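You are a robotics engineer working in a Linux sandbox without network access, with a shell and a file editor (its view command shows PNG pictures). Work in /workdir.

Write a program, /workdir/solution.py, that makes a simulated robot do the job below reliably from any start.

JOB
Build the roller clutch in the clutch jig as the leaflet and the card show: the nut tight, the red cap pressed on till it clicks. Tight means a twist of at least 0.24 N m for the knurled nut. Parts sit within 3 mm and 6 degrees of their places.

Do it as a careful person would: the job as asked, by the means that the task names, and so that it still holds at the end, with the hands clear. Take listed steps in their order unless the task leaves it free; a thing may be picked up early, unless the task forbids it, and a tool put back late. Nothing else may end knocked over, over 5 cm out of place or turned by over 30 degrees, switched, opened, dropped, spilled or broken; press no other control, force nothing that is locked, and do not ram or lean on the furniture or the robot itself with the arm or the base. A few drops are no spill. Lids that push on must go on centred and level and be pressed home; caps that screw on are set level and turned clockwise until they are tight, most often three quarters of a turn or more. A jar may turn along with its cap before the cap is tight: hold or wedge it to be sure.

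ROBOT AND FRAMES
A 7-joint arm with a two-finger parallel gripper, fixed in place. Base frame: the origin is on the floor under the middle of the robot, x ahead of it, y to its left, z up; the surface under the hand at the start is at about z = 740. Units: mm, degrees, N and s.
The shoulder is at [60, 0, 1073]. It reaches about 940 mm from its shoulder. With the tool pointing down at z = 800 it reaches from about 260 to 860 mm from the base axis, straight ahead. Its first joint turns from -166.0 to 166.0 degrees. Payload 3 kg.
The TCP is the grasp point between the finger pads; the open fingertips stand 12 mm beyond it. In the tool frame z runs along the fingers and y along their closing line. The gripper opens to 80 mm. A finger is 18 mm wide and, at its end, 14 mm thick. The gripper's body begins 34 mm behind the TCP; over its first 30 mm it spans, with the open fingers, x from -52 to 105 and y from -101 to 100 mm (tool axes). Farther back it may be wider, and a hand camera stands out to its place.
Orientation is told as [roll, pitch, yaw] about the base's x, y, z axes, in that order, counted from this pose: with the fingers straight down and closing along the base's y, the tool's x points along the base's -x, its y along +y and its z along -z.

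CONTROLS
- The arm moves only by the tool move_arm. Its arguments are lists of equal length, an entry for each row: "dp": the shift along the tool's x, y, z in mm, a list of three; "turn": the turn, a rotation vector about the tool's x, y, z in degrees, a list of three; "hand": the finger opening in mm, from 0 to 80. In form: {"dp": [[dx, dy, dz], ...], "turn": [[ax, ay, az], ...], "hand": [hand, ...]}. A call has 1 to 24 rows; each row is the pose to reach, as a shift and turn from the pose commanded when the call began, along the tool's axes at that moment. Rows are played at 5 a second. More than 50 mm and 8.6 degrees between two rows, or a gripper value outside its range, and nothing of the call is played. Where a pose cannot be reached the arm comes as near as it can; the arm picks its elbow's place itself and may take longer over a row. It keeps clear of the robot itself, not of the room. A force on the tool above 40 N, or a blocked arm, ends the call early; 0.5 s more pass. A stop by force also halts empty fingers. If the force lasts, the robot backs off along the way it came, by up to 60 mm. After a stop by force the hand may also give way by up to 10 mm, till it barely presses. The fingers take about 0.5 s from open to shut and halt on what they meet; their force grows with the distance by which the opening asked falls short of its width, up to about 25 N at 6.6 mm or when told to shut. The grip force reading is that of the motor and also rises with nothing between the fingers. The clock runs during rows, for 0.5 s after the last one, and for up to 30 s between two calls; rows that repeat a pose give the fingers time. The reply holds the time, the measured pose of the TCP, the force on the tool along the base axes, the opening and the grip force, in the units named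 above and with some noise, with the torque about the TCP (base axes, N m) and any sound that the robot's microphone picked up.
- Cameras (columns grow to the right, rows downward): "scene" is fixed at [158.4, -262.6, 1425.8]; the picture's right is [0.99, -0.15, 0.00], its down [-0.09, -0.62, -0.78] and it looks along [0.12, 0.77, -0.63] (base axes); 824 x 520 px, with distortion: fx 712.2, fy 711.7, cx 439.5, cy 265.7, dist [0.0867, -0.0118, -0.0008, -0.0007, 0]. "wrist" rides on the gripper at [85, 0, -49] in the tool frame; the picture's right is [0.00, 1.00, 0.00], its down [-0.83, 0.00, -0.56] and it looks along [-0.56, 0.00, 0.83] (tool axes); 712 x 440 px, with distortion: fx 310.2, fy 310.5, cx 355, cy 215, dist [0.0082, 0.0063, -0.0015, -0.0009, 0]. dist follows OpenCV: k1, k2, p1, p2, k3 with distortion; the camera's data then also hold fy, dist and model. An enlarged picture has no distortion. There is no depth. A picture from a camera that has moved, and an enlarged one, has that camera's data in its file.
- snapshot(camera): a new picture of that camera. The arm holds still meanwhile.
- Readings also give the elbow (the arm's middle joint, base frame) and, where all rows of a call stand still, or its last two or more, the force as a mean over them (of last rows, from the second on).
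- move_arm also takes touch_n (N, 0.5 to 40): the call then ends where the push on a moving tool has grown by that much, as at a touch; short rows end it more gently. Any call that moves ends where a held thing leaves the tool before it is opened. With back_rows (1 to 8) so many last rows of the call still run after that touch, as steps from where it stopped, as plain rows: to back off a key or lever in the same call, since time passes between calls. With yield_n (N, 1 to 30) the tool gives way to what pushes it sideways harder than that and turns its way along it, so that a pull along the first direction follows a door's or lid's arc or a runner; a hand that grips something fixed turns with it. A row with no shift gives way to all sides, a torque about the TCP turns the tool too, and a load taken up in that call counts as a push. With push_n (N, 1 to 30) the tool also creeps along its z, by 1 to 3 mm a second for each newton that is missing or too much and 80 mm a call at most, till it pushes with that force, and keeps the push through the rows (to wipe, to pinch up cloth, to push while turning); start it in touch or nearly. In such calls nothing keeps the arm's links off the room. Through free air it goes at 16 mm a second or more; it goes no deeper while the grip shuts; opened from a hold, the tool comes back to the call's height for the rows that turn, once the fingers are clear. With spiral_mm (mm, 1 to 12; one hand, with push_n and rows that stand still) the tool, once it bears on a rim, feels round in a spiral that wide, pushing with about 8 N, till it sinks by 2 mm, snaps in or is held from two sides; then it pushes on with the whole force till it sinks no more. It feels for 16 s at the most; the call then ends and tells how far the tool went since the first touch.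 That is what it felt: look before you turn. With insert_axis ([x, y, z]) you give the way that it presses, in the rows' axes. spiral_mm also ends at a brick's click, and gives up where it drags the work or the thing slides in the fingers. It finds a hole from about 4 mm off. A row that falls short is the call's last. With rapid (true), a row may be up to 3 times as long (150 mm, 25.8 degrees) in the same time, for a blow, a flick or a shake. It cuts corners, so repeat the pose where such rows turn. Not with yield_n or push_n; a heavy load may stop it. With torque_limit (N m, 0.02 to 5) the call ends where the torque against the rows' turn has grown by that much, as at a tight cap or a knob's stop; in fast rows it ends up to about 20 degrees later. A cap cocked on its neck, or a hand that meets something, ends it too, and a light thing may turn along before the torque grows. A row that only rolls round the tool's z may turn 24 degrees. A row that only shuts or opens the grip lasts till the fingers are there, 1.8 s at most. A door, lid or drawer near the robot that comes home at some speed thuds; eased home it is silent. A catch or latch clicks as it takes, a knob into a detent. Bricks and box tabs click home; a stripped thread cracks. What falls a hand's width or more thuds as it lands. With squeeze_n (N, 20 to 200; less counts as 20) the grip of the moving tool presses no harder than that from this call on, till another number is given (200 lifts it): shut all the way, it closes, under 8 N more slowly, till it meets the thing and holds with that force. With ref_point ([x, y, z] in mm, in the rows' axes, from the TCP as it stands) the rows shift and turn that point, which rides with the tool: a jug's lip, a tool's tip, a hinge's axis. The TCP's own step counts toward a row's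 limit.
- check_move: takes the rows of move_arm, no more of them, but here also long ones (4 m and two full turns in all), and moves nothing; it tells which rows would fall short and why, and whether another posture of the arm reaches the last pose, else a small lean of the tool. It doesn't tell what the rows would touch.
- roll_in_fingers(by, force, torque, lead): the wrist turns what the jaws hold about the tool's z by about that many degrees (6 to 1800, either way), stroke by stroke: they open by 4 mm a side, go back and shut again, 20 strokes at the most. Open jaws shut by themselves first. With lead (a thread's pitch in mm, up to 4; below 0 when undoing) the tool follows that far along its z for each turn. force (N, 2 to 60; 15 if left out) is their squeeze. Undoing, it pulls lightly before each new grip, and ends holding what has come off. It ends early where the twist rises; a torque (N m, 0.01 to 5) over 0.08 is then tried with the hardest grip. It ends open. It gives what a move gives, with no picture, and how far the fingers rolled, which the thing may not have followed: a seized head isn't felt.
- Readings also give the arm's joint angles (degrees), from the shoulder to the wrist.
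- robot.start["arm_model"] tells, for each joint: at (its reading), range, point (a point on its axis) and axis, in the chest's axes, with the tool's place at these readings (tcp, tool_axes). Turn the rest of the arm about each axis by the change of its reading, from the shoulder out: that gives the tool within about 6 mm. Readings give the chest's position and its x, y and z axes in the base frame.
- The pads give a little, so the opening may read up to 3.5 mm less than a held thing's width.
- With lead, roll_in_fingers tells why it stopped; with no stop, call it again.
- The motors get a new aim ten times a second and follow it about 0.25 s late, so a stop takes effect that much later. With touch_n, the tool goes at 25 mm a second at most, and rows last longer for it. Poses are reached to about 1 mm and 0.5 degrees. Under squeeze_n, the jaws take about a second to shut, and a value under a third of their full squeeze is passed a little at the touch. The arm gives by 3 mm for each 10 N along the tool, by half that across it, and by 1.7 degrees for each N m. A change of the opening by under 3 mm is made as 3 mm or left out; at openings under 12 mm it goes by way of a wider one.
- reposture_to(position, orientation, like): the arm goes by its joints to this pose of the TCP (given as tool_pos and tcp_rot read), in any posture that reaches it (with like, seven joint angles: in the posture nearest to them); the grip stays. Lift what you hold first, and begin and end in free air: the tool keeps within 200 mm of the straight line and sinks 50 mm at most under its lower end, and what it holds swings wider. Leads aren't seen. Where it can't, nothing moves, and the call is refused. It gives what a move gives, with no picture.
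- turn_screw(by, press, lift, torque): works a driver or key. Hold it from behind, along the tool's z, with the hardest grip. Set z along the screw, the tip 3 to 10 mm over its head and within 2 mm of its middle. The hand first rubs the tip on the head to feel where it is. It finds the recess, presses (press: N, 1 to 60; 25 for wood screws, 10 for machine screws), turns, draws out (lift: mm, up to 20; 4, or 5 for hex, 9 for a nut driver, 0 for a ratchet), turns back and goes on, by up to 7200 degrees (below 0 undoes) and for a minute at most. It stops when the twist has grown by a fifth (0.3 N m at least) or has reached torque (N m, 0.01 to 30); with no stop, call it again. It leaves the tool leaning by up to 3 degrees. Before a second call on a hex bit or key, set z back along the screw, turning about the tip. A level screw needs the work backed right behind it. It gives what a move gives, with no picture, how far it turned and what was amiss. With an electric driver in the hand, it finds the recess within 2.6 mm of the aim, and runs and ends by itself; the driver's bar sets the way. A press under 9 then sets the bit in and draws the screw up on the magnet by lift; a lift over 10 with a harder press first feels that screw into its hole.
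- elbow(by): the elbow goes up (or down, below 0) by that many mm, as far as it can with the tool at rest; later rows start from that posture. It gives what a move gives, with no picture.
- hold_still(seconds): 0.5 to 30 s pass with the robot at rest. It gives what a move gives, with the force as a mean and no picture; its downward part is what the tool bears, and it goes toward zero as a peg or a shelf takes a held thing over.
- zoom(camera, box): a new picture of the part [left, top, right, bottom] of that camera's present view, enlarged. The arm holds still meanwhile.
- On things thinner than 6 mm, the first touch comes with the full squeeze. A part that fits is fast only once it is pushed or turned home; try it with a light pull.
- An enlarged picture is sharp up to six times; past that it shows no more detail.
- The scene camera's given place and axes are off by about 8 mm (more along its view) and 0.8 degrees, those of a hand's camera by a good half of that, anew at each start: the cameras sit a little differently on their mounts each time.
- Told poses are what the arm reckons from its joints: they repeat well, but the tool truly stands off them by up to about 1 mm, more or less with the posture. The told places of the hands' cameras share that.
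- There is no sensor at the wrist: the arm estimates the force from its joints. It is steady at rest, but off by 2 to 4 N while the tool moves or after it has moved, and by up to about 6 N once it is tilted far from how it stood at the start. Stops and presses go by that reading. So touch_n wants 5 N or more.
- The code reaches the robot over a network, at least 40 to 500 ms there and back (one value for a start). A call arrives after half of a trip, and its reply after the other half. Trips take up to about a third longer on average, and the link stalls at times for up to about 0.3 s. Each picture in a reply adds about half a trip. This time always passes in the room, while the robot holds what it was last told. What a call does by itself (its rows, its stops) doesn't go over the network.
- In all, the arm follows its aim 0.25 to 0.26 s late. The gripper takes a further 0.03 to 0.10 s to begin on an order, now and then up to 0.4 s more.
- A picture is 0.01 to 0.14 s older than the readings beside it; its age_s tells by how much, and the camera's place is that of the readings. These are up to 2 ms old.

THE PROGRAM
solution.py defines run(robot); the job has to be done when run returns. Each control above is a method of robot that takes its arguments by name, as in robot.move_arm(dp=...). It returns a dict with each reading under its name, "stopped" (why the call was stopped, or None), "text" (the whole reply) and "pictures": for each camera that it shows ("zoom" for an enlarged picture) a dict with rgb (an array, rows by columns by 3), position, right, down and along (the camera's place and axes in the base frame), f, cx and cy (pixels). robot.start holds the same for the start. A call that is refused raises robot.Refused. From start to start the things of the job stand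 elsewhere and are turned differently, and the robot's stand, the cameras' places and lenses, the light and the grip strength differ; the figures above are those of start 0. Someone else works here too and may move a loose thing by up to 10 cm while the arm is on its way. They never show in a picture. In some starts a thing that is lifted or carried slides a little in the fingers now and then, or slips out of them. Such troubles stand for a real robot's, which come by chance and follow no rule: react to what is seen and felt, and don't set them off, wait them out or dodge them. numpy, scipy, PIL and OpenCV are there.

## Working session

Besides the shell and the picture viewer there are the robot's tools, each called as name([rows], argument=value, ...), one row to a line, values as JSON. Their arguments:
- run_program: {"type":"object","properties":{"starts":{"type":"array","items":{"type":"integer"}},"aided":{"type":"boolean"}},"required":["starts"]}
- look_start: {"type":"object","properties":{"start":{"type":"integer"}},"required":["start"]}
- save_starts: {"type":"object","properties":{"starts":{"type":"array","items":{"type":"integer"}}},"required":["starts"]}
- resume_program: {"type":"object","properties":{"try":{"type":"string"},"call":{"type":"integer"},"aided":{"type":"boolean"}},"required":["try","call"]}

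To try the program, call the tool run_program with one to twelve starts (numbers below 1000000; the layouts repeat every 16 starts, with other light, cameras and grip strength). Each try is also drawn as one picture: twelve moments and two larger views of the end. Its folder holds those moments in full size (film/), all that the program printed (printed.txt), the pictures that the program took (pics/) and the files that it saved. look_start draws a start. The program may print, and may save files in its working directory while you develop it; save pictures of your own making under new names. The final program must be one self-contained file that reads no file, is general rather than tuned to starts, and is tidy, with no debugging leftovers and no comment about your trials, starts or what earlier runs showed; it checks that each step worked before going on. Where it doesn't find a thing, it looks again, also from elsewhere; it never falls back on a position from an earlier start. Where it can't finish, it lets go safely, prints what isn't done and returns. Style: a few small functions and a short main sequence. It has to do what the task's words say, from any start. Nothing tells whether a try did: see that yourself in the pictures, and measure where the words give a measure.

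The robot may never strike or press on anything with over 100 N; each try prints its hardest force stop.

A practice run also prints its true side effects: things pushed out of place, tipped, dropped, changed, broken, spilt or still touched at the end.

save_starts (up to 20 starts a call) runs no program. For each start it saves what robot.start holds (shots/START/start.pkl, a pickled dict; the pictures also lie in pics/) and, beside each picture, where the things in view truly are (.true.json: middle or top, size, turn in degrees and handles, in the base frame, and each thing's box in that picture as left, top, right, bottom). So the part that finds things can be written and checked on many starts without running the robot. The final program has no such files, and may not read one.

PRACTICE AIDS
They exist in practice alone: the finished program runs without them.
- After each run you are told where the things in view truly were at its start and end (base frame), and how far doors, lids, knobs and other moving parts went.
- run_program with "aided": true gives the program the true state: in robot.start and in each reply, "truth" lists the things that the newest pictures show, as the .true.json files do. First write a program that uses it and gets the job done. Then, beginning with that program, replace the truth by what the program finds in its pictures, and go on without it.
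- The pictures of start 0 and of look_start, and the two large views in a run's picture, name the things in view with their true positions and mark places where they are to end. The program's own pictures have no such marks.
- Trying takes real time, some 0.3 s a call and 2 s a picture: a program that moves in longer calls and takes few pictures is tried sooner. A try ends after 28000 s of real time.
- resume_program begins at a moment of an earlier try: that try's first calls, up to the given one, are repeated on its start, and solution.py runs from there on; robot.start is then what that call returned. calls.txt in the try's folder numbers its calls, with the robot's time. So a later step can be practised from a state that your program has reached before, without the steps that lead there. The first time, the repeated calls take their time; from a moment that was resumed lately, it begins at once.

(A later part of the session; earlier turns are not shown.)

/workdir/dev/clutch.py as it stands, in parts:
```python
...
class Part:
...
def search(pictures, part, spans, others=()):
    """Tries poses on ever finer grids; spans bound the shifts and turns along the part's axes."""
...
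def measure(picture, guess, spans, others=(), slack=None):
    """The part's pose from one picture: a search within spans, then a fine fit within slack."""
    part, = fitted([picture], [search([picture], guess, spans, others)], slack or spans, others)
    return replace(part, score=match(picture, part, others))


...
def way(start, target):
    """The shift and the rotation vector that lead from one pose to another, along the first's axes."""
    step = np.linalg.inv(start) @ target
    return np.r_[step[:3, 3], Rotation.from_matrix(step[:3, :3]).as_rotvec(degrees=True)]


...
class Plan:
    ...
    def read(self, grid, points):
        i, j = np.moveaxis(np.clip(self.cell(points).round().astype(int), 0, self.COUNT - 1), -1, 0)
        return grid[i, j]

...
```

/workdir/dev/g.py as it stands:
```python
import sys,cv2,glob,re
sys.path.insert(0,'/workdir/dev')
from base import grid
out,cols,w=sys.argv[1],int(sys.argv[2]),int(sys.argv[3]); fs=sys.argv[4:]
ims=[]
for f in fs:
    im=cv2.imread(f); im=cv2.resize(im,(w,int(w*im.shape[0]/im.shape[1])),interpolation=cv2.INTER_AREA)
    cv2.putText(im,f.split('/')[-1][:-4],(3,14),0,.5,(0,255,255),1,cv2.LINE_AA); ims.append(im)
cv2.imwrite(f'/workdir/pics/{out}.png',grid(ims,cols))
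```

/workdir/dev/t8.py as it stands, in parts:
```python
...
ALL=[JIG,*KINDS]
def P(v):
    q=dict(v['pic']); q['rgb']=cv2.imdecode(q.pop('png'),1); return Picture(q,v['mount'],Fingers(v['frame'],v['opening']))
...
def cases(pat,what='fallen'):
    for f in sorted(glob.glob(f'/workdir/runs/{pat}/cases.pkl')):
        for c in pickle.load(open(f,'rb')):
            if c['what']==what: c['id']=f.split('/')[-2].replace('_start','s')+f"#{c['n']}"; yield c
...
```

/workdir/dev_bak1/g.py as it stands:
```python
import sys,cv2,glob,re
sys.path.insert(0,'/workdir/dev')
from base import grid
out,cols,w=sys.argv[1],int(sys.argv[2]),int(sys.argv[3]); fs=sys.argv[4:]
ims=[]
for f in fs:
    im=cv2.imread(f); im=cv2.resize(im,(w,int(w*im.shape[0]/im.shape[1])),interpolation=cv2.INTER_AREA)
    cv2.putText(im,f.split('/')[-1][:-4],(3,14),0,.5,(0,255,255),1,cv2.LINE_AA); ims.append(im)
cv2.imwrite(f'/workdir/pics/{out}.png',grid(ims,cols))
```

run_program(starts=[10,11,12,13,14,15], aided=true)

```text
start 10: the program ran to its end; ended at 1162 s after 807 calls; force stops 0; side effects: none; picture: runs/025_start10/film.png
truly, at the start (base frame, mm): clutch shaft middle [234.0, 563.0, 780.0], turned 50.0 degrees; bronze bush middle [87.0, 471.0, 744.0], turned -4.0 degrees; clutch drum middle [238.0, 769.0, 755.0], turned 31.0 degrees; cam star middle [97.0, 583.0, 750.0], turned -146.0 degrees; rubber spring middle [503.0, 567.0, 750.0], turned 156.0 degrees; steel roller middle [493.0, 402.0, 750.0], turned -93.0 degrees; rubber spring middle [452.0, 521.0, 750.0], turned -127.0 degrees; steel roller middle [403.0, 479.0, 750.0], turned -159.0 degrees; rubber spring middle [145.0, 526.0, 750.0], turned -15.0 degrees; steel roller middle [283.0, 371.0,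 750.0], turned 45.0 degrees; rubber spring middle [531.0, 330.0, 750.0], turned 169.0 degrees; steel roller middle [429.0, 419.0, 750.0], turned 127.0 degrees; clutch cover middle [220.0, 414.0, 746.0], turned -93.0 degrees; knurled nut middle [450.0, 305.0, 745.0], turned -19.0 degrees; thread cap middle [570.0, 450.0, 747.0], turned -29.0 degrees
truly, at the end (base frame, mm): clutch shaft middle [337.0, 514.0, 790.0], turned 45.0 degrees; clutch drum middle [336.0, 514.0, 788.0], turned -43.0 degrees; cam star middle [337.0, 514.0, 789.0], turned 135.0 degrees; rubber spring middle [312.0, 527.0, 788.0], turned -100.0 degrees; steel roller middle [493.0, 402.0, 750.0], turned -93.0 degrees; rubber spring middle [452.0, 521.0, 750.0], turned -127.0 degrees; steel roller middle [403.0, 479.0, 750.0], turned -159.0 degrees; rubber spring middle [349.0, 540.0, 788.0], turned -29.0 degrees; steel roller middle [283.0, 371.0, 750.0], turned 45.0 degrees; rubber spring middle [388.0, 482.0, 755.0], turned 134.0 degrees; steel roller middle [429.0, 419.0, 750.0], turned 127.0 degrees; clutch cover middle [220.0, 414.0, 746.0], turned -93.0 degrees; knurled nut middle [450.0, 305.0, 745.0], turned -19.0 degrees; thread cap middle [570.0, 450.0, 747.0], turned -29.0 degrees; grey plug middle [-120.0, 712.0, 747.0], turned -45.0 degrees; grey plug middle [-152.0, 744.0, 747.0], turned -45.0 degrees
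chaos shaft 7; event: a place is out of reach
event: a place is out of reach
event: a place is out of reach
chaos spring 7; event: a place is out of reach
event: a place is out of reach
event: a place is out of reach
event: a place is out of reach
event: a place is out of reach
event: a place is out of reach
event: a place is out of reach
event: a place is out of reach
event: a place is out of reach
event: a place is out of reach
event: a place is out of reach
event: a place is out of reach
event: a place is out of reach
event: a place is out of reach
event: a place is out of reach
event: a place is out of reach
unwind()
    ~~~~~~~~~~~~~~~^^
  File "/workdir/dev/watch.py", line 8, in g
    r=f(*a,**k); after(r,*a,**k); return r
                 ~~~~~^^^^^^^^^^
  File "/workdir/dev/watch.py", line 51, in <lambda>
    hook(C.Arm,'unwind',lambda r,a: S['spy'].n>CHAOS.get('calls',9999) and 1/0)
                                                                           ~^~
ZeroDivisionError: division by zero

start 11: the program ran to its end; ended at 1300 s after 808 calls; force stops 0; side effects: none; picture: runs/025_start11/film.png
truly, at the start (base frame, mm): clutch shaft middle [328.0, 695.0, 780.0], turned 13.0 degrees; bronze bush middle [50.0, 710.0, 744.0], turned 72.0 degrees; clutch drum middle [169.0, 780.0, 755.0], turned 32.0 degrees; cam star middle [191.0, 378.0, 750.0], turned 133.0 degrees; rubber spring middle [95.0, 540.0, 750.0], turned -22.0 degrees; steel roller middle [395.0, 582.0, 750.0], turned -120.0 degrees; rubber spring middle [432.0, 445.0, 750.0], turned 38.0 degrees; steel roller middle [399.0, 509.0, 750.0], turned 133.0 degrees; rubber spring middle [311.0, 636.0, 750.0], turned -143.0 degrees; steel roller middle [381.0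, 622.0, 750.0], turned 169.0 degrees; rubber spring middle [442.0, 331.0, 750.0], turned 120.0 degrees; steel roller middle [504.0, 508.0, 750.0], turned -134.0 degrees; clutch cover middle [183.0, 600.0, 746.0], turned -66.0 degrees; knurled nut middle [161.0, 467.0, 745.0], turned 134.0 degrees; thread cap middle [533.0, 406.0, 747.0], turned -135.0 degrees; grey lead middle [-46.0, 855.0, 743.0]
truly, at the end (base frame, mm): clutch shaft middle [302.0, 549.0, 790.0], turned 45.0 degrees; clutch drum middle [302.0, 549.0, 788.0], turned 52.0 degrees; clutch cover middle [302.0, 549.0, 805.0], turned -111.0 degrees; knurled nut middle [302.0, 549.0, 817.0], turned 93.0 degrees; thread cap middle [407.0, 465.0, 747.0], turned -147.0 degrees; clutch leaflet middle [518.0, 768.0, 873.0], turned -44.0 degrees
event: the way is blocked
event: a place is out of reach
event: a place is out of reach
event: a place is out of reach
event: a place is out of reach
event: a place is out of reach
event: a place is out of reach
event: a place is out of reach
event: a place is out of reach
event: the steel roller slipped out of the fingers
chaos nut 8; event: the knurled nut slipped out of the fingers
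event: the knurled nut slipped out of the fingers
chaos cap 7; nwind()
    ~~~~~~~~~~~~~~~~^^
  File "/workdir/dev/watch.py", line 8, in g
    r=f(*a,**k); after(r,*a,**k); return r
                 ~~~~~^^^^^^^^^^
  File "/workdir/dev/watch.py", line 51, in <lambda>
    hook(C.Arm,'unwind',lambda r,a: S['spy'].n>CHAOS.get('calls',9999) and 1/0)
                                                                           ~^~
ZeroDivisionError: division by zero

start 12: the program ran to its end; ended at 1086 s after 731 calls; force stops 0; side effects: stop lead b was pushed out of place; stop lead a was pushed out of place; picture: runs/025_start12/film.png
truly, at the start (base frame, mm): clutch shaft middle [235.0, 407.0, 780.0], turned -110.0 degrees; bronze bush middle [56.0, 729.0, 744.0], turned 167.0 degrees; clutch drum middle [359.0, 725.0, 755.0], turned -129.0 degrees; cam star middle [140.0, 614.0, 750.0], turned -137.0 degrees; rubber spring middle [438.0, 601.0, 750.0], turned -101.0 degrees; steel roller middle [316.0, 484.0, 750.0], turned 26.0 degrees; rubber spring middle [387.0, 475.0, 750.0], turned 65.0 degrees; steel roller middle [403.0, 243.0, 750.0], turned 81.0 degrees; rubber spring middle [498.0, 467.0, 750.0], turned 67.0 degrees; steel roller middle [317.0, 659.0, 750.0], turned 27.0 degrees; rubber spring middle [384.0, 407.0, 750.0], turned 171.0 degrees; steel roller middle [449.0, 677.0, 750.0], turned -159.0 degrees; clutch cover middle [558.0, 525.0, 746.0], turned 20.0 degrees; knurled nut middle [361.0, 343.0, 745.0], turned -152.0 degrees; thread cap middle [256.0, 500.0, 747.0], turned -96.0 degrees
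truly, at the end (base frame, mm): clutch shaft middle [373.0, 549.0, 790.0], turned -135.0 degrees; clutch drum middle [373.0, 550.0, 788.0], turned 170.0 degrees; cam star middle [373.0, 549.0, 789.0], turned -135.0 degrees; rubber spring middle [360.0, 523.0, 788.0], turned -101.0 degrees; steel roller middle [371.0, 516.0, 809.0], turned 37.0 degrees; steel roller middle [397.0, 566.0, 788.0], turned 111.0 degrees; rubber spring middle [385.0, 575.0, 788.0], turned -156.0 degrees; steel roller middle [350.0, 532.0, 788.0], turned -77.0 degrees; rubber spring middle [347.0, 562.0, 788.0], turned 108.0 degrees; steel roller middle [357.0, 572.0, 788.0], turned -69.0 degrees; clutch cover middle [558.0, 525.0, 746.0], turned 20.0 degrees; knurled nut middle [361.0, 343.0, 745.0], turned -152.0 degrees; thread cap middle [288.0, 500.0, 747.0], turned -4.0 degrees; grey plug middle [-117.0, 780.0, 747.0], turned -45.0 degrees; grey plug middle [-149.0, 812.0, 747.0], turned -45.0 degrees
chaos spring 7; event: a place is out of reach
event: a place is out of reach
event: a place is out of reach
chaos spring 4; chaos roller 4; chaos roller 7; event: a place is out of reach
event: a place is out of reach
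event: a place is out of reach
event: the way is blocked
event: a place is out of reach
event: a place is out of reach
event: a place is out of reach
event: the steel roller was not found
Not done: the steel roller was not found. Not built in: steel roller, clutch cover, knurled nut, thread cap.

start 13: the program ran to its end; ended at 574 s after 371 calls; force stops 0; side effects: none; picture: runs/025_start13/film.png
truly, at the start (base frame, mm): clutch shaft middle [345.0, 543.0, 780.0], turned -56.0 degrees; bronze bush middle [6.0, 590.0, 744.0], turned 52.0 degrees; clutch drum middle [115.0, 688.0, 755.0], turned -91.0 degrees; cam star middle [225.0, 807.0, 750.0], turned -37.0 degrees; rubber spring middle [107.0, 485.0, 750.0], turned -123.0 degrees; steel roller middle [462.0, 591.0, 750.0], turned -96.0 degrees; rubber spring middle [86.0, 561.0, 750.0], turned -19.0 degrees; steel roller middle [143.0, 557.0, 750.0], turned -178.0 degrees; rubber spring middle [445.0, 538.0, 750.0], turned 60.0 degrees; steel roller middle [291.0, 651.0, 750.0], turned -72.0 degrees; rubber spring middle [498.0, 463.0, 750.0], turned 89.0 degrees; steel roller middle [244.0, 666.0, 750.0], turned 156.0 degrees; clutch cover middle [361.0, 332.0, 746.0], turned 12.0 degrees; knurled nut middle [533.0, 581.0, 745.0], turned 60.0 degrees; thread cap middle [189.0, 441.0, 747.0], turned 48.0 degrees
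truly, at the end (base frame, mm): clutch shaft middle [267.0, 584.0, 790.0], turned -45.0 degrees; bronze bush middle [266.0, 584.0, 774.0], turned 7.0 degrees; clutch drum middle [307.0, 788.0, 755.0], turned 125.0 degrees; cam star middle [314.0, 787.0, 772.0], turned 173.0 degrees; rubber spring middle [107.0, 485.0, 750.0], turned -123.0 degrees; steel roller middle [462.0, 591.0, 750.0], turned -96.0 degrees; rubber spring middle [86.0, 561.0, 750.0], turned -19.0 degrees; steel roller middle [143.0, 557.0, 750.0], turned -178.0 degrees; steel roller middle [291.0, 651.0, 750.0], turned -72.0 degrees; rubber spring middle [498.0, 463.0, 750.0], turned 89.0 degrees; steel roller middle [244.0, 666.0, 750.0], turned 156.0 degrees; knurled nut middle [533.0, 581.0, 745.0], turned 60.0 degrees; grey plug middle [-190.0, 783.0, 747.0], turned -45.0 degrees; grey plug middle [-223.0, 815.0, 747.0], turned -45.0 degrees; grey plug middle [-255.0, 848.0, 747.0], turned -45.0 degrees
chaos shaft 5; event: a place is out of reach
event: a place is out of reach
event: a place is out of reach
event: a place is out of reach
event: a place is out of reach
event: a place is out of reach
event: a place is out of reach
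event: a place is out of reach
event: the cam star was not found
Not done: the cam star was not found. Not built in: cam star, rubber spring, rubber spring, rubber spring, rubber spring, steel roller, steel roller, steel roller, steel roller, clutch cover, knurled nut, thread cap.

start 14: the program ran to its end; ended at 1071 s after 807 calls; force stops 2, the hardest at 43 N; side effects: none; picture: runs/025_start14/film.png
truly, at the start (base frame, mm): clutch shaft middle [33.0, 653.0, 780.0], turned -35.0 degrees; bronze bush middle [101.0, 527.0, 744.0], turned 139.0 degrees; clutch drum middle [269.0, 332.0, 755.0], turned -128.0 degrees; cam star middle [188.0, 606.0, 750.0], turned 63.0 degrees; rubber spring middle [446.0, 231.0, 750.0], turned -134.0 degrees; steel roller middle [357.0, 265.0, 750.0], turned -32.0 degrees; rubber spring middle [294.0, 253.0, 750.0], turned 116.0 degrees; steel roller middle [356.0, 631.0, 750.0], turned 94.0 degrees; rubber spring middle [381.0, 592.0, 750.0], turned -73.0 degrees; steel roller middle [366.0, 374.0, 750.0], turned -53.0 degrees; rubber spring middle [372.0, 538.0, 750.0], turned -148.0 degrees; steel roller middle [485.0, 332.0, 750.0], turned -152.0 degrees; clutch cover middle [410.0, 429.0, 746.0], turned 42.0 degrees; knurled nut middle [512.0, 467.0, 745.0], turned 63.0 degrees; thread cap middle [298.0, 205.0, 747.0], turned -85.0 degrees
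truly, at the end (base frame, mm): clutch shaft middle [302.0, 479.0, 790.0], turned -45.0 degrees; clutch drum middle [302.0, 479.0, 788.0], turned -128.0 degrees; cam star middle [302.0, 479.0, 789.0], turned 45.0 degrees; rubber spring middle [315.0, 506.0, 788.0], turned -62.0 degrees; steel roller middle [325.0, 496.0, 788.0], turned -17.0 degrees; rubber spring middle [276.0, 492.0, 788.0], turned -153.0 degrees; steel roller middle [325.0, 577.0, 750.0], turned 119.0 degrees; rubber spring middle [288.0, 454.0, 788.0], turned -107.0 degrees; steel roller middle [355.0, 361.0, 747.0], turned -43.0 degrees; rubber spring middle [327.0, 466.0, 788.0], turned 35.0 degrees; steel roller middle [366.0, 377.0, 747.0], turned -143.0 degrees; clutch cover middle [410.0, 429.0, 746.0], turned 42.0 degrees; knurled nut middle [512.0, 467.0, 745.0], turned 63.0 degrees; thread cap middle [298.0, 205.0, 747.0], turned -85.0 degrees; clutch leaflet middle [553.0, 660.0, 873.0], turned -49.0 degrees
chaos spring 2; event: the way is blocked
event: a place is out of reach
event: the way is blocked
event: the rubber spring slipped out of the fingers
chaos roller 7; event: a place is out of reach
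event: a place is out of reach
event: a place is out of reach
event: a place is out of reach
event: a place is out of reach
event: a place is out of reach
event: a place is out of reach
event: the way is blocked
chaos roller 4; unwind()
    ~~~~~~~~~~~~~~~^^
  File "/workdir/dev/watch.py", line 8, in g
    r=f(*a,**k); after(r,*a,**k); return r
                 ~~~~~^^^^^^^^^^
  File "/workdir/dev/watch.py", line 51, in <lambda>
    hook(C.Arm,'unwind',lambda r,a: S['spy'].n>CHAOS.get('calls',9999) and 1/0)
                                                                           ~^~
ZeroDivisionError: division by zero

start 15: the program ran to its end; ended at 892 s after 484 calls; force stops 0; side effects: none; picture: runs/025_start15/film.png
truly, at the start (base frame, mm): clutch shaft middle [161.0, 517.0, 780.0], turned 57.0 degrees; bronze bush middle [270.0, 322.0, 744.0], turned 154.0 degrees; clutch drum middle [102.0, 752.0, 755.0], turned 83.0 degrees; cam star middle [18.0, 610.0, 750.0], turned 156.0 degrees; rubber spring middle [383.0, 385.0, 750.0], turned 54.0 degrees; steel roller middle [390.0, 718.0, 750.0], turned -171.0 degrees; rubber spring middle [208.0, 548.0, 750.0], turned 70.0 degrees; steel roller middle [480.0, 279.0, 750.0], turned -31.0 degrees; rubber spring middle [355.0, 476.0, 750.0], turned 168.0 degrees; steel roller middle [140.0, 412.0, 750.0], turned 158.0 degrees; rubber spring middle [450.0, 568.0, 750.0], turned 97.0 degrees; steel roller middle [215.0, 492.0, 750.0], turned -133.0 degrees; clutch cover middle [480.0, 413.0, 746.0], turned -165.0 degrees; knurled nut middle [385.0, 446.0, 745.0], turned -51.0 degrees; thread cap middle [571.0, 485.0, 747.0], turned 25.0 degrees
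truly, at the end (base frame, mm): clutch drum middle [302.0, 550.0, 788.0], turned 66.0 degrees; cam star middle [302.0, 549.0, 789.0], turned 132.0 degrees; clutch cover middle [302.0, 550.0, 805.0], turned -153.0 degrees; knurled nut middle [302.0, 549.0, 817.0], turned -81.0 degrees; thread cap middle [302.0, 549.0, 832.0], turned 40.0 degrees; clutch leaflet middle [556.0, 740.0, 873.0], turned -45.0 degrees; clutch card middle [235.0, 877.0, 829.0], turned -50.0 degrees
chaos spring 2; chaos roller 7; chaos roller 5; The clutch is built: the nut is tight and the cap has clicked.
```

```bash
cd /workdir/runs/025_start13; grep -v "^  #\|measure\|IDENT" log.txt | cut -c1-190 | head -70
```

```text
JIG clutch jig [266.94 584.65 741.22] ypr [-44.83  -0.     0.  ] s0.00 [ 0.88  0.3  -0.71 -0.18 -0.15 -0.41]
SURVEY ['roller', 'roller', 'shaft', 'roller', 'cap', 'spring', 'spring', 'spring', 'drum', 'roller', 'star', 'bush', 'spring', 'cover', 'nut'] missing []
EASIEST [344.53 543.08 791.22] twist -28 lean 0 room [ 28.25 147.51 188.35] strain 0.6 cost 0.0
SIGHT True clutch shaft [344.84 543.04 741.22] ypr [34.66  0.   -0.  ] s0.76 | T [345.0, 543.0, 780.0] y-56.0 t0 z[740.0, 821.0]
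SIGHT True clutch shaft [344.49 543.33 741.22] ypr [34.73  0.   -0.  ] s0.76 | T [345.0, 543.0, 780.0] y-56.0 t0 z[740.0, 821.0]
TAKE True clutch shaft [344.68 543.22 741.2 ] ypr [34.46  0.   -0.  ] s0.76 held clutch shaft [ 0.95  0.   50.6 ] ypr [-180.    0. -180.] s0.00
EASIEST [267.61 585.32 811.82] twist -25 lean 0 room [ 35.   169.71 219.17] strain 0.5 cost 0.0
RELEASE (90, np.int64(0))
CHAOS clutch shaft 5
EVENT Dropped (on purpose)
EASIEST [382.06 589.62 919.52] twist -27 lean 24 room [ 50.    57.69 157.05] strain 0.5 cost 4.5
EASIEST [324.94 550.65 879.22] twist -90 lean 0 room [ 50.   113.14 181.94] strain 1.8 cost 0.0
EASIEST [324.94 550.65 879.22] twist 90 lean 0 room [ 50.   113.14 181.94] strain 1.8 cost 0.0
FALLEN clutch shaft [324.94 550.65 764.22] 43 [0.] cpu 15 (np.float64(0.61), 0)
LOCATE [309.  559.9 791.3] tilt 0 s0.00 | T [308.0, 560.0, 790.0] y-49.0 t0 z[750.0, 831.0]
EASIEST [308.95 559.92 800.76] twist -25 lean 0 room [ 23.94 159.81 205.83] strain 0.5 cost 0.0
SIGHT True clutch shaft [308.72 560.   750.76] ypr [-49.61  -0.    -0.  ] s0.00 | T [308.0, 560.0, 790.0] y-49.0 t0 z[750.0, 831.0]
SIGHT True clutch shaft [308.86 559.96 750.76] ypr [-49.16  -0.    -0.  ] s0.00 | T [308.0, 560.0, 790.0] y-49.0 t0 z[750.0, 831.0]
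TAKE True clutch shaft [308.53 559.82 751.22] ypr [-49.22  -0.    -0.  ] s0.00 held clutch shaft [ 0.06  0.   50.08] ypr [180.   0. 180.] s0.00
EASIEST [266.99 584.69 811.3 ] twist -25 lean 0 room [ 34.48 171.13 220.96] strain 0.5 cost 0.0
RELEASE (90, np.int64(0))
REVIEW clutch jig [266.73 584.25 741.13] ypr [-44.85  -0.     0.  ] s0.00
INHAND True clutch shaft [0. 0. 0.] ypr [-0.  0.  0.] s0.00 | T [267.0, 584.0, 820.0] y-45.0 t0 z[780.0, 861.0]
LOWER True off [0.12 0.3  0.19]
REVIEW clutch jig [266.89 584.4  741.25] ypr [-44.86  -0.     0.  ] s0.00
INSPECT True clutch shaft [0.29 0.14 9.88] ypr [90.13  0.   -0.  ] s0.71 | T [267.0, 585.0, 790.0] y-45.0 t0 z[750.0, 831.0]
EASIEST [  6.46 588.41 757.22] twist -5 lean 0 room [ 14.   183.58 203.58] strain 0.1 cost 0.0
SIGHT True bronze bush [  5.98 589.31 741.22] ypr [-0.  0.  0.] s0.85 | T [6.0, 590.0, 744.0] y52.0 t0 z[740.0, 749.0]
SIGHT True bronze bush [  5.73 589.26 741.22] ypr [-0. -0.  0.] s0.85 | T [6.0, 590.0, 744.0] y52.0 t0 z[740.0, 749.0]
TAKE True bronze bush [  5.77 589.36 741.13] ypr [-0. -0.  0.] s0.85 held bronze bush [-0.16 -0.   15.78] ypr [-180.    0. -180.] s0.00
EASIEST [267.08 584.19 808.91] twist -25 lean 0 room [ 10.8  171.13 220.  ] strain 0.5 cost 60.0
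RELEASE (0, np.int64(12))
REVIEW clutch jig [266.84 584.53 741.26] ypr [-44.87  -0.     0.  ] s0.00
INHAND True bronze bush [0. 0. 0.] ypr [0. 0. 0.] s0.00 | T [267.0, 584.0, 851.0] y8.0 t0 z[847.0, 856.0]
LOWER True off [ 0.27 -0.02 -0.12]
REVIEW clutch jig [266.68 584.34 741.38] ypr [-44.85  -0.     0.  ] s0.00
INSPECT True bronze bush [ 0.22  0.17 29.76] ypr [90.11  0.    0.  ] s0.74 | T [267.0, 585.0, 774.0] y6.0 t0 z[770.0, 779.0]
EASIEST [ 75.34 686.42 771.22] twist 1 lean 0 room [ 45.19 152.64 184.74] strain 0.0 cost 0.0
SIGHT True clutch drum [114.69 687.4  741.22] ypr [-0. -0.  0.] s0.79 | T [115.0, 688.0, 755.0] y-91.0 t0 z[740.0, 770.0]
SIGHT True clutch drum [114.67 687.48 741.22] ypr [-0. -0.  0.] s0.79 | T [115.0, 688.0, 755.0] y-91.0 t0 z[740.0, 770.0]
TAKE True clutch drum [114.6  687.3  741.54] ypr [-0. -0.  0.] s0.79 held clutch drum [ -0.09 -39.3   30.19] ypr [180.   0. 180.] s0.00
EASIEST [228.91 594.08 814.46] twist 1 lean 0 room [  3.54 182.88 226.74] strain 0.0 cost 0.0
RELEASE (30, np.int64(0))
REVIEW clutch jig [266.76 584.35 741.48] ypr [-44.83  -0.     0.  ] s0.00
INHAND True clutch drum [0. 0. 0.] ypr [0. 0. 0.] s0.00 | T [266.0, 585.0, 861.0] y-106.0 t1 z[845.0, 877.0]
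LOWER True off [0.01 0.61 0.15]
REVIEW clutch jig [266.7  584.65 741.57] ypr [-44.82  -0.     0.  ] s0.00
INSPECT True clutch drum [ 0.1   0.31 32.79] ypr [120.13  -0.     0.  ] s0.79 | T [267.0, 585.0, 788.0] y-106.0 t0 z[773.0, 803.0]
EASIEST [221.77 803.43 768.1 ] twist 155 lean 24 room [47.04 18.44 45.03] strain 3.1 cost 11.6
SIGHT True cam star [225.02 806.97 741.22] ypr [-36.84  -0.     0.  ] s0.76 | T [225.0, 807.0, 750.0] y-37.0 t0 z[740.0, 759.0]
SIGHT True cam star [225.12 807.13 741.22] ypr [-36.9  -0.    0. ] s0.76 | T [225.0, 807.0, 750.0] y-37.0 t0 z[740.0, 759.0]
TAKE True cam star [225.05 807.05 741.01] ypr [-36.76  -0.     0.  ] s0.76 held cam star [-7.52 -0.   26.09] ypr [-180.   24. -180.] s0.00
EASIEST [264.27 587.16 829.35] twist 65 lean 24 room [ 10.67 128.7  172.96] strain 1.3 cost 60.0
RELEASE (90, np.int64(12))
REVIEW clutch jig [267.01 584.51 741.46] ypr [-44.79  -0.     0.  ] s0.00
INHAND True cam star [-0. -0.  0.] ypr [ 0.  0. -0.] s0.00 | T [267.0, 584.0, 857.0] y-135.0 t0 z[847.0, 867.0]
LOWER True off [ 0.32 -0.72 -2.94]
REVIEW clutch jig [267.   584.36 741.46] ypr [-44.82  -0.     0.  ] s0.00
INSPECT False cam star [ 0.15  0.21 38.88] ypr [-179.59    0.      0.  ] s0.06 | T [267.0, 585.0, 870.0] y-135.0 t5 z[857.0, 883.0]
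EVENT OutOfReach a place is out of reach
EVENT OutOfReach a place is out of reach
EVENT OutOfReach a place is out of reach
EASIEST [335.24 596.97 948.02] twist -55 lean 24 room [ 50.    87.73 179.46] strain 1.1 cost 9.0
EASIEST [267.25 584.4  907.72] twist -90 lean 0 room [ 50.   128.76 208.96] strain 1.8 cost 0.0
EASIEST [267.25 584.4  907.72] twist 60 lean 0 room [ 50.   126.82 207.02] strain 1.2 cost 4.5
FALLEN cam star [267.25 584.4  792.72] 55 [-42. -14.  14.  42.] cpu 21 None
LOCATE
EASIEST [319.58 629.26 948.02] twist -27 lean 24 room [ 50.    70.71 181.03] strain 0.5 cost 4.5
EASIEST [267.   584.36 907.72] twist -90 lean 0 room [ 50.   128.76 208.96] strain 1.8 cost 0.0
EASIEST [267.   584.36 907.72] twist 90 lean 0 room [ 50.   128.76 208.96] strain 1.8 cost 0.0
```

```bash
cd /workdir/runs/025_start13; a=$(grep -n "TAKE True cam star" log.txt | head -1 | cut -d: -f1); sed -n "$a,+26p" log.txt | grep "^  #" | cut -c1-330; ls o_*built* o_*hand* | tr '\n' ' '; python3 /workdir/dev/g.py a 2 600 $(ls o_*hand* | tail -1) $(ls o_*built* | tail -2)
```

```text
  #132 check_move {'n': 9, 'd': [-108.2, 167.2, -115.5], 'h': 0.0} would fall short: row 8, 9 (row 8: joint 2, 7 at its end (1 is at the shoulder); short by 8.0 mm and 92.0 degrees; another posture of the arm reaches the last pose)
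  #133 check_move {'n': 9, 'd': [-111.2, 163.0, -116.8], 'h': 0.0} every row is in reach
  #134 t217.0 move_a {'n': 20, 'd': [-83.9, 152.8, -155.0], 'h': 0.0} -> [261.3, 600.6, 875.4] [-0.2, 24.0, 141.5] F [1.1, 0.6, -0.6] Tz -0.15 op 41.2 21.7 j3 16.6  
  #135 t218.3 move_a {'n': 3, 'd': [9.5, 9.0, 4.2], 'h': 0.0} -> [263.7, 587.0, 875.3] [-0.2, 23.9, 135.3] F [0.3, -0.1, -0.4] Tz -0.12 op 41.2 21.9 j3 16.2  {'mean force': [0.45, 0.57, -0.47]}
  #136 zoom {'camera': 'wrist', 'box': [139, 110, 570, 376]} 
  #137 zoom {'camera': 'wrist', 'box': [144, 181, 562, 440]} 
  #138 t220.5 move_a {'n': 2, 'd': [-4.6, -0.2, 11.2], 'h': 0.0} -> [264.4, 586.7, 863.3] [-0.2, 23.9, 135.3] F [-0.5, 0.3, -0.5] Tz 0.0 op 41.2 21.9 j3 15.9  
  #139 t223.2 move_a {'n': 9, 'd': [-17.9, -0.0, 40.2], 'h': 0.0, 'touch_n': 7} -> [264.5, 587.1, 825.3] [-0.2, 23.9, 135.3] F [-0.8, -0.4, -1.1] Tz 0.02 op 41.2 22.1 j3 15.1 stopped in row 9: the force on the tool changed by as much as was asked; the commanded pose now lies on the row's line, as far along as the tool got {'stop
  #140 t234.8 move_a {'n': 3, 'd': [-0.0, 0.0, 0.0], 'h': 0.0, 'push_n': 9, 'spiral_mm': 3, 'insert_axis': [-0.4067179440925924, 3.764702698434602e-05, 0.9135537819613007]} -> [264.1, 586.2, 807.6] [0.1, 23.9, 135.6] F [-0.4, 3.2, -0.2] Tz -0.16 op 41.2 22.1 j3 14.9 stopped in row 3: it sank and bears again, or is held from two 
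  #141 t236.3 move_a {'n': 4, 'd': [4.7, 0.0, -10.6], 'h': 0.0} -> [264.9, 586.3, 816.3] [-0.2, 23.5, 135.4] F [0.3, 3.6, -10.4] Tz -0.18 op 41.2 22.3 j3 15.2  
  #142 t239.7 move_a {'n': 2, 'd': [-0.0, -0.0, 0.0], 'h': 47.0} -> [265.0, 586.4, 814.2] [-0.3, 23.4, 135.4] F [-0.9, -0.7, -3.8] Tz -0.11 op 43.2 0.1 j3 15.2  {'mean force': [-0.7, 0.09, -4.59]}
  #143 t241.2 move_a {'n': 4, 'd': [31.8, -0.4, -73.5], 'h': 47.0} -> [264.9, 586.3, 897.1] [0.2, 23.7, 135.6] F [-0.3, 0.6, -5.6] Tz -0.18 op 43.7 0.1 j3 17.6  
  #144 t247.7 move_a {'n': 2, 'd': [0.0, 0.0, 0.0], 'h': 80.0} -> [265.6, 585.9, 895.4] [0.1, 23.7, 135.6] F [0.6, -0.4, -5.6] Tz -0.1 op 46.9 0.0 j3 17.5  {'mean force': [0.6, -0.42, -5.48]}
  #145 zoom {'camera': 'wrist', 'box': [189, 139, 519, 344]} 
o_0082_hand.png o_0088_built.png o_0100_hand.png o_0106_built.png o_0117_hand.png o_0123_built.png o_0137_hand.png o_0145_built.png 
```

View /workdir/pics/a.png

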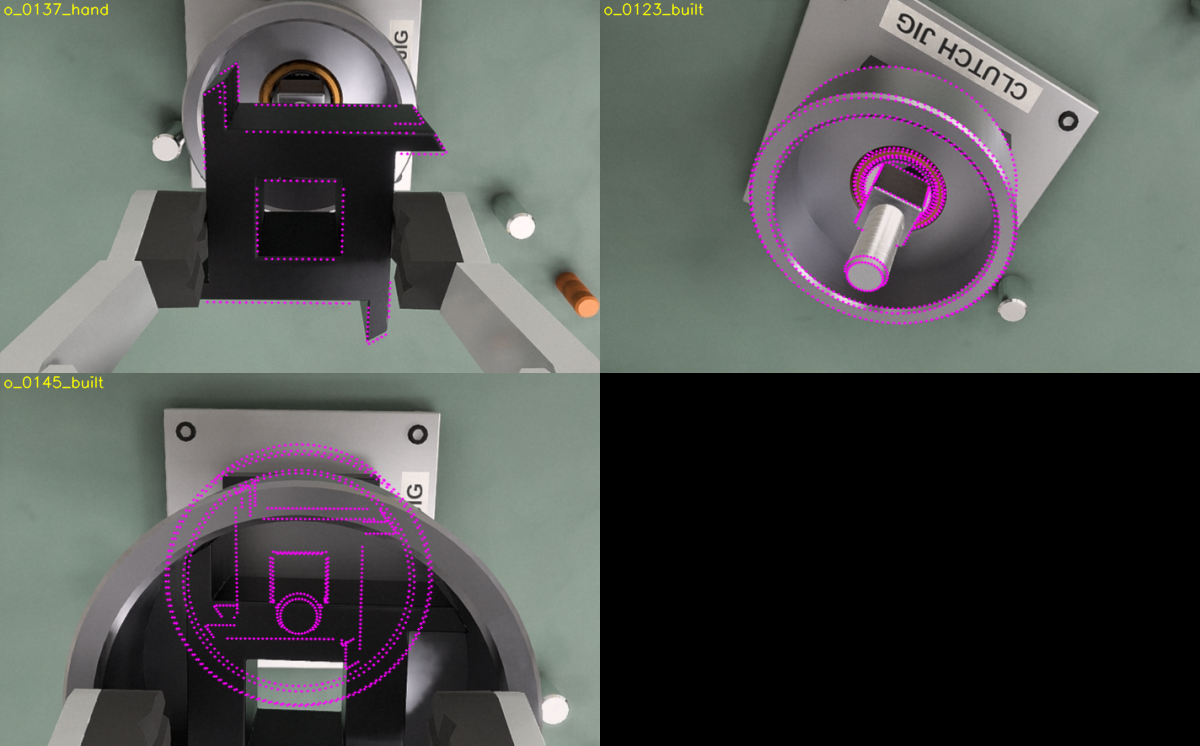

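```bash
cd /workdir/dev; cat > t11.py <<'E'
from t8 import *
import re
cur=None
for c in cases('02[345]*','hand'):
    run=c['id'].split('#')[0]
    if run!=cur: cur=run; print('\n',run,end=': ')
    pic=P(c); k=ALL[c['held'][0]]; part=Part(k,c['frame']@c['held'][1])
    s=measure(pic,part,(0,0,4,0,0,0),slack=(0.3,1.5,1,1,1,2*k.square)); d=np.linalg.inv(c['frame'])@s.frame-c['held'][1]
    print(k.name.split()[-1][:2],f"{d[1,3]:.2f}"+(f"/{way(part.frame,s.frame)[5]:.1f}" if k.square else ''),end=' ')
E
python3 t11.py; echo; cd ../runs; python3 - <<'E'
import glob,re,numpy as np
for f in sorted(glob.glob('02[0-5]*/log.txt')):
    L=open(f).read().split('\n'); held=''; out=[]
    for i,l in enumerate(L):
        if l.startswith('TAKE'): held=l.split()[3]
        if 'spiral_mm' in l:
            g=lambda l:[np.array(eval(x)) for x in re.search(r'-> (\[.*?\]) (\[.*?\])',l).groups()]
            j=i-1
            while '->' not in L[j]: j-=1
            (a,r),(b,_)=g(L[j]),g(l); y=np.radians(r[2]); d=b-a
            out.append(f"{held} p{r[1]:.0f} x{-(d[0]*np.cos(y)+d[1]*np.sin(y)):.1f} y{-d[0]*np.sin(y)+d[1]*np.cos(y):.1f} z{d[2]:.0f}")
    print(f[:11],' | '.join(out))
E
```

```text
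 023s5: sh 0.17/-0.3 sh 0.30/-0.2 bu 0.38 
 023s6: sh 0.23/-0.5 bu 0.01 dr 0.39 st 0.01/0.1 sp 0.18 sp 0.01 sp -0.14 sp 0.20 ro -0.46 ro 0.25 ro -0.13 ro -0.04 co -0.18 nu -0.13 ca 0.00 
 023s7: sh 0.45/-0.0 bu 0.39 dr 0.54 st 0.04/-0.2 sp 0.39 sp 0.05 sp 0.32 sp 0.12 ro 0.42 ro 0.42 ro 0.14 ro 0.12 co 0.51 nu 0.40 ca 0.35 
 023s8: sh -0.17/0.0 bu -0.20 dr -0.44 st -0.00/-0.1 sp 0.25 sp 0.05 sp -0.06 sp -0.22 ro -0.08 ro 0.02 ro 0.05 ro 0.02 co 0.23 nu 0.12 ca -0.10 
 023s9: sh 0.22/-0.0 bu 0.32 dr 0.17 st 0.11/-0.0 sp 0.07 sp -0.28 sp -0.04 sp 0.07 ro 0.33 ro 0.29 ro 0.38 ro 0.02 co 0.26 nu 0.15 ca 0.32 
 024s10: sh 0.32/0.2 bu 0.03 dr 1.50 st 0.31/-0.1 sp 0.15 sp -0.14 sp 0.12 
 024s11: sh -0.03/-0.3 bu 0.18 dr 0.79 st 0.26/-0.1 sp 0.13 
 024s13: sh -0.19/0.3 bu -0.12 dr 0.82 st 0.54/-0.1 sp 0.26 sp -0.23 sp 0.18 sp -0.13 
 025s10: sh 0.39/0.0 bu 0.64 dr 1.06 st 0.40/-0.0 sp 0.19 sp -0.09 
 025s11: sh -0.06/0.0 bu 0.62 dr -0.36 st 0.43/-0.2 sp 0.13 sp 0.07 sp 0.02 sp 0.19 sp 0.15 sp 0.28 sp 0.44 sp 0.25 sp 0.43 ro 0.25 ro 0.31 ro 0.01 ro 0.33 ro 0.59 co 0.37 nu 0.46 
 025s12: sh 0.31/-0.1 bu 0.21 dr 1.43 st 0.41/-0.2 sp 0.10 sp 0.11 sp 0.28 sp 0.05 ro 0.08 ro 0.30 ro 0.07 
 025s13: sh -0.39/0.1 bu 0.05 dr 0.74 st -0.12/0.1 
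 025s14: sh 0.36/0.2 bu 0.30 dr 0.94 st 0.55/-0.2 sp 0.12 sp 0.20 sp 0.02 sp 0.27 sp 0.18 sp -0.01 ro 0.46 
 025s15: sh -0.26/-0.0 bu 0.07 dr 0.92 st -0.17/-0.4 sp -0.02 sp 0.51 sp 0.08 sp 0.30 sp 0.10 ro -0.20 ro 0.57 ro 0.47 ro 0.09 co -0.12 nu -0.14 ca -0.03 
020_start1/ [175.62 p0 x0.5 y-0.5 z-18
020_start2/ [ p-0 x-1.1 y-0.2 z-18
020_start3/ [674.63 p0 x-2.7 y-0.1 z-1
020_start4/ [696.74 p0 x-2.4 y0.7 z-14 | [369.17 p0 x0.6 y0.1 z-18
021_start5/ 
021_start8/ 
022_start1/ 
022_start2/ 
022_start4/ [368.97 p0 x0.5 y0.0 z-18
022_start6/ [279.22 p24 x1.0 y-0.0 z-6
023_start10 
023_start5/ shaft p-0 x-0.3 y0.1 z-12
023_start6/ 
023_start7/ spring p-0 x2.6 y2.2 z-9 | roller p-0 x-2.0 y0.1 z-9
023_start8/ shaft p-0 x2.4 y0.0 z-12
023_start9/ 
024_start10 bush p-3 x3.6 y-1.2 z-15
024_start11 
024_start12 
024_start13 
025_start10 
025_start11 spring p4 x-0.5 y1.6 z-1 | spring p0 x0.4 y0.9 z-10 | roller p3 x2.2 y-2.6 z-1 | roller p0 x3.5 y1.2 z-8
025_start12 
025_start13 star p24 x0.3 y0.9 z-18
025_start14 
025_start15 
```

```bash
cd /workdir/runs/025_start11; grep -v "^  #\|measure\|IDENT\|REVIEW\|SIGHT True\|EASIEST" log.txt | cut -c1-170 | sed -n '22,75p' | uniq -c | cut -c6-
```

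```text
 1 INSPECT True cam star [-0.34  0.21 38.94] ypr [90.19  0.   -0.  ] s0.56 | T [302.0, 549.0, 789.0] y135.0 t0 z[779.0, 799.0]
 1 TAKE True rubber spring [442.41 331.66 739.88] ypr [ 0. -0. -0.] s0.75 held rubber spring [ 0.52  0.   25.32] ypr [-180.    0. -180.] s0.00
 1 RELEASE (15, np.int64(12))
 1 INHAND True rubber spring [0. 0. 0.] ypr [0. 0. 0.] s0.00 | T [314.0, 575.0, 830.0] y135.0 t1 z[820.0, 840.0]
 1 LOWER True off [-0.01 -0.26  0.14]
 1 INSPECT True rubber spring [-9.29 26.3  38.  ] ypr [105.2   0.   -0. ] s0.72 | T [314.0, 575.0, 788.0] y135.0 t0 z[778.0, 798.0]
 1 TAKE True rubber spring [ 94.12 540.06 740.17] ypr [ 0. -0.  0.] s0.76 held rubber spring [-0.06  0.   24.73] ypr [-180.    0. -180.] s0.00
 1 RELEASE (0, np.int64(13))
 1 INHAND True rubber spring [ 8.13  0.03 -3.76] ypr [-0.   -3.18 -0.95] s0.00 | T [276.0, 563.0, 829.0] y34.0 t1 z[819.0, 840.0]
 1 LOWER False off [0.16 0.61 2.71]
 1 INHAND True rubber spring [0. 0. 0.] ypr [ 0.  0. -0.] s0.00 | T [281.0, 557.0, 831.0] y34.0 t4 z[821.0, 842.0]
 1 LOWER True off [-1.58 -0.06  2.35]
 1 INSPECT False rubber spring [-27.52  -9.04  37.71] ypr [179.93   0.     0.  ] s0.28 | T [275.0, 563.0, 805.0] y43.0 t50 z[793.0, 816.0]
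 1 EVENT OutOfReach the way is blocked
 1 FALLEN rubber spring [-165.86  745.55  746.6 ] 18 [0.] cpu 4 None
 1 LOCATE
 1 EVENT OutOfReach a place is out of reach
 1 FALLEN rubber spring [276.15 562.17 788.6 ] 55 [-42. -14.  14.  42.] cpu 16 (np.float64(0.38), 50)
 1 LOCATE
 1 FALLEN rubber spring [302.03 549.15 788.6 ] 65 [-42. -14.  14.  42.] cpu 19 (np.float64(0.31), 50)
 1 LOCATE
 6 EVENT OutOfReach a place is out of reach
 1 TAKE True rubber spring [431.83 445.56 740.02] ypr [ 0. -0. -0.] s0.75 held rubber spring [ 0.11  0.   25.18] ypr [180.   0. 180.] s0.00
 1 RELEASE (0, np.int64(13))
 1 INHAND True rubber spring [0. 0. 0.] ypr [0. 0. 0.] s0.00 | T [276.0, 562.0, 830.0] y128.0 t1 z[820.0, 840.0]
 1 LOWER False off [ 1.1  -0.21  5.83]
 1 INHAND False rubber spring [0. 0. 0.] ypr [0. 0. 0.] s0.00 | T [278.0, 561.0, 830.0] y125.0 t14 z[818.0, 841.0]
 1 SETDOWN [232.14 419.55 740.6 ]
 1 FALLEN rubber spring [232.14 415.55 746.6 ] 18 [0.] cpu 7 (np.float64(0.83), 0)
 1 LOCATE [230.4 414.5 750.6] tilt 0 s0.00 | T [230.0, 414.0, 750.0] y58.0 t0 z[740.0, 760.0]
 1 FALLEN rubber spring [-151.86  759.55  746.6 ] 18 [0.] cpu 2 None
 1 LOCATE
 1 EVENT OutOfReach a place is out of reach
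 1 FALLEN rubber spring [232.14 419.55 760.6 ] 55 [-14.  14.] cpu 7 (np.float64(0.11), 87)
 1 LOCATE
 1 FALLEN rubber spring [301.9 549.2 788.6] 65 [-42. -14.  14.  42.] cpu 17 (np.float64(0.41), 33)
 1 LOCATE [276.7 566.5 803.5] tilt 33 s0.00 | T [277.0, 567.0, 803.0] y19.0 t33 z[791.0, 816.0]
 1 TAKE True rubber spring [279.92 562.15 795.11] ypr [  4.11 -19.31 -27.47] s0.00 held rubber spring [ 5.51  0.   26.68] ypr [-60.97   7.92 166.05] s0.00
 1 SETDOWN [292.14 359.55 740.6 ]
 1 FALLEN rubber spring [292.14 359.55 746.6 ] 18 [0.] cpu 6 (np.float64(0.8), 0)
 1 LOCATE [292.5 359.7 750.6] tilt 0 s0.00 | T [292.0, 359.0, 750.0] y-48.0 t0 z[740.0, 760.0]
 1 TAKE True rubber spring [291.85 359.82 740.17] ypr [ 0. -0.  0.] s0.00 held rubber spring [ 0.08  0.   25.73] ypr [180.   0. 180.] s0.00
 1 RELEASE (0, np.int64(12))
 1 INHAND False rubber spring [ 0. -0.  0.] ypr [0. 0. 0.] s0.00 | T [276.0, 562.0, 830.0] y29.0 t1 z[819.0, 840.0]
 1 SETDOWN [292.14 359.55 740.6 ]
 1 FALLEN rubber spring [292.14 359.55 746.6 ] 18 [0.] cpu 7 (np.float64(0.86), 0)
 1 LOCATE [292.1 359.8 750.6] tilt 0 s0.00 | T [292.0, 360.0, 750.0] y-49.0 t0 z[740.0, 760.0]
 1 TAKE True rubber spring [291.79 360.1  740.24] ypr [-180.    0.   -0.] s0.00 held rubber spring [ 0.17  0.   25.76] ypr [180.   0. 180.] s0.00
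 1 RELEASE (0, np.int64(12))
```

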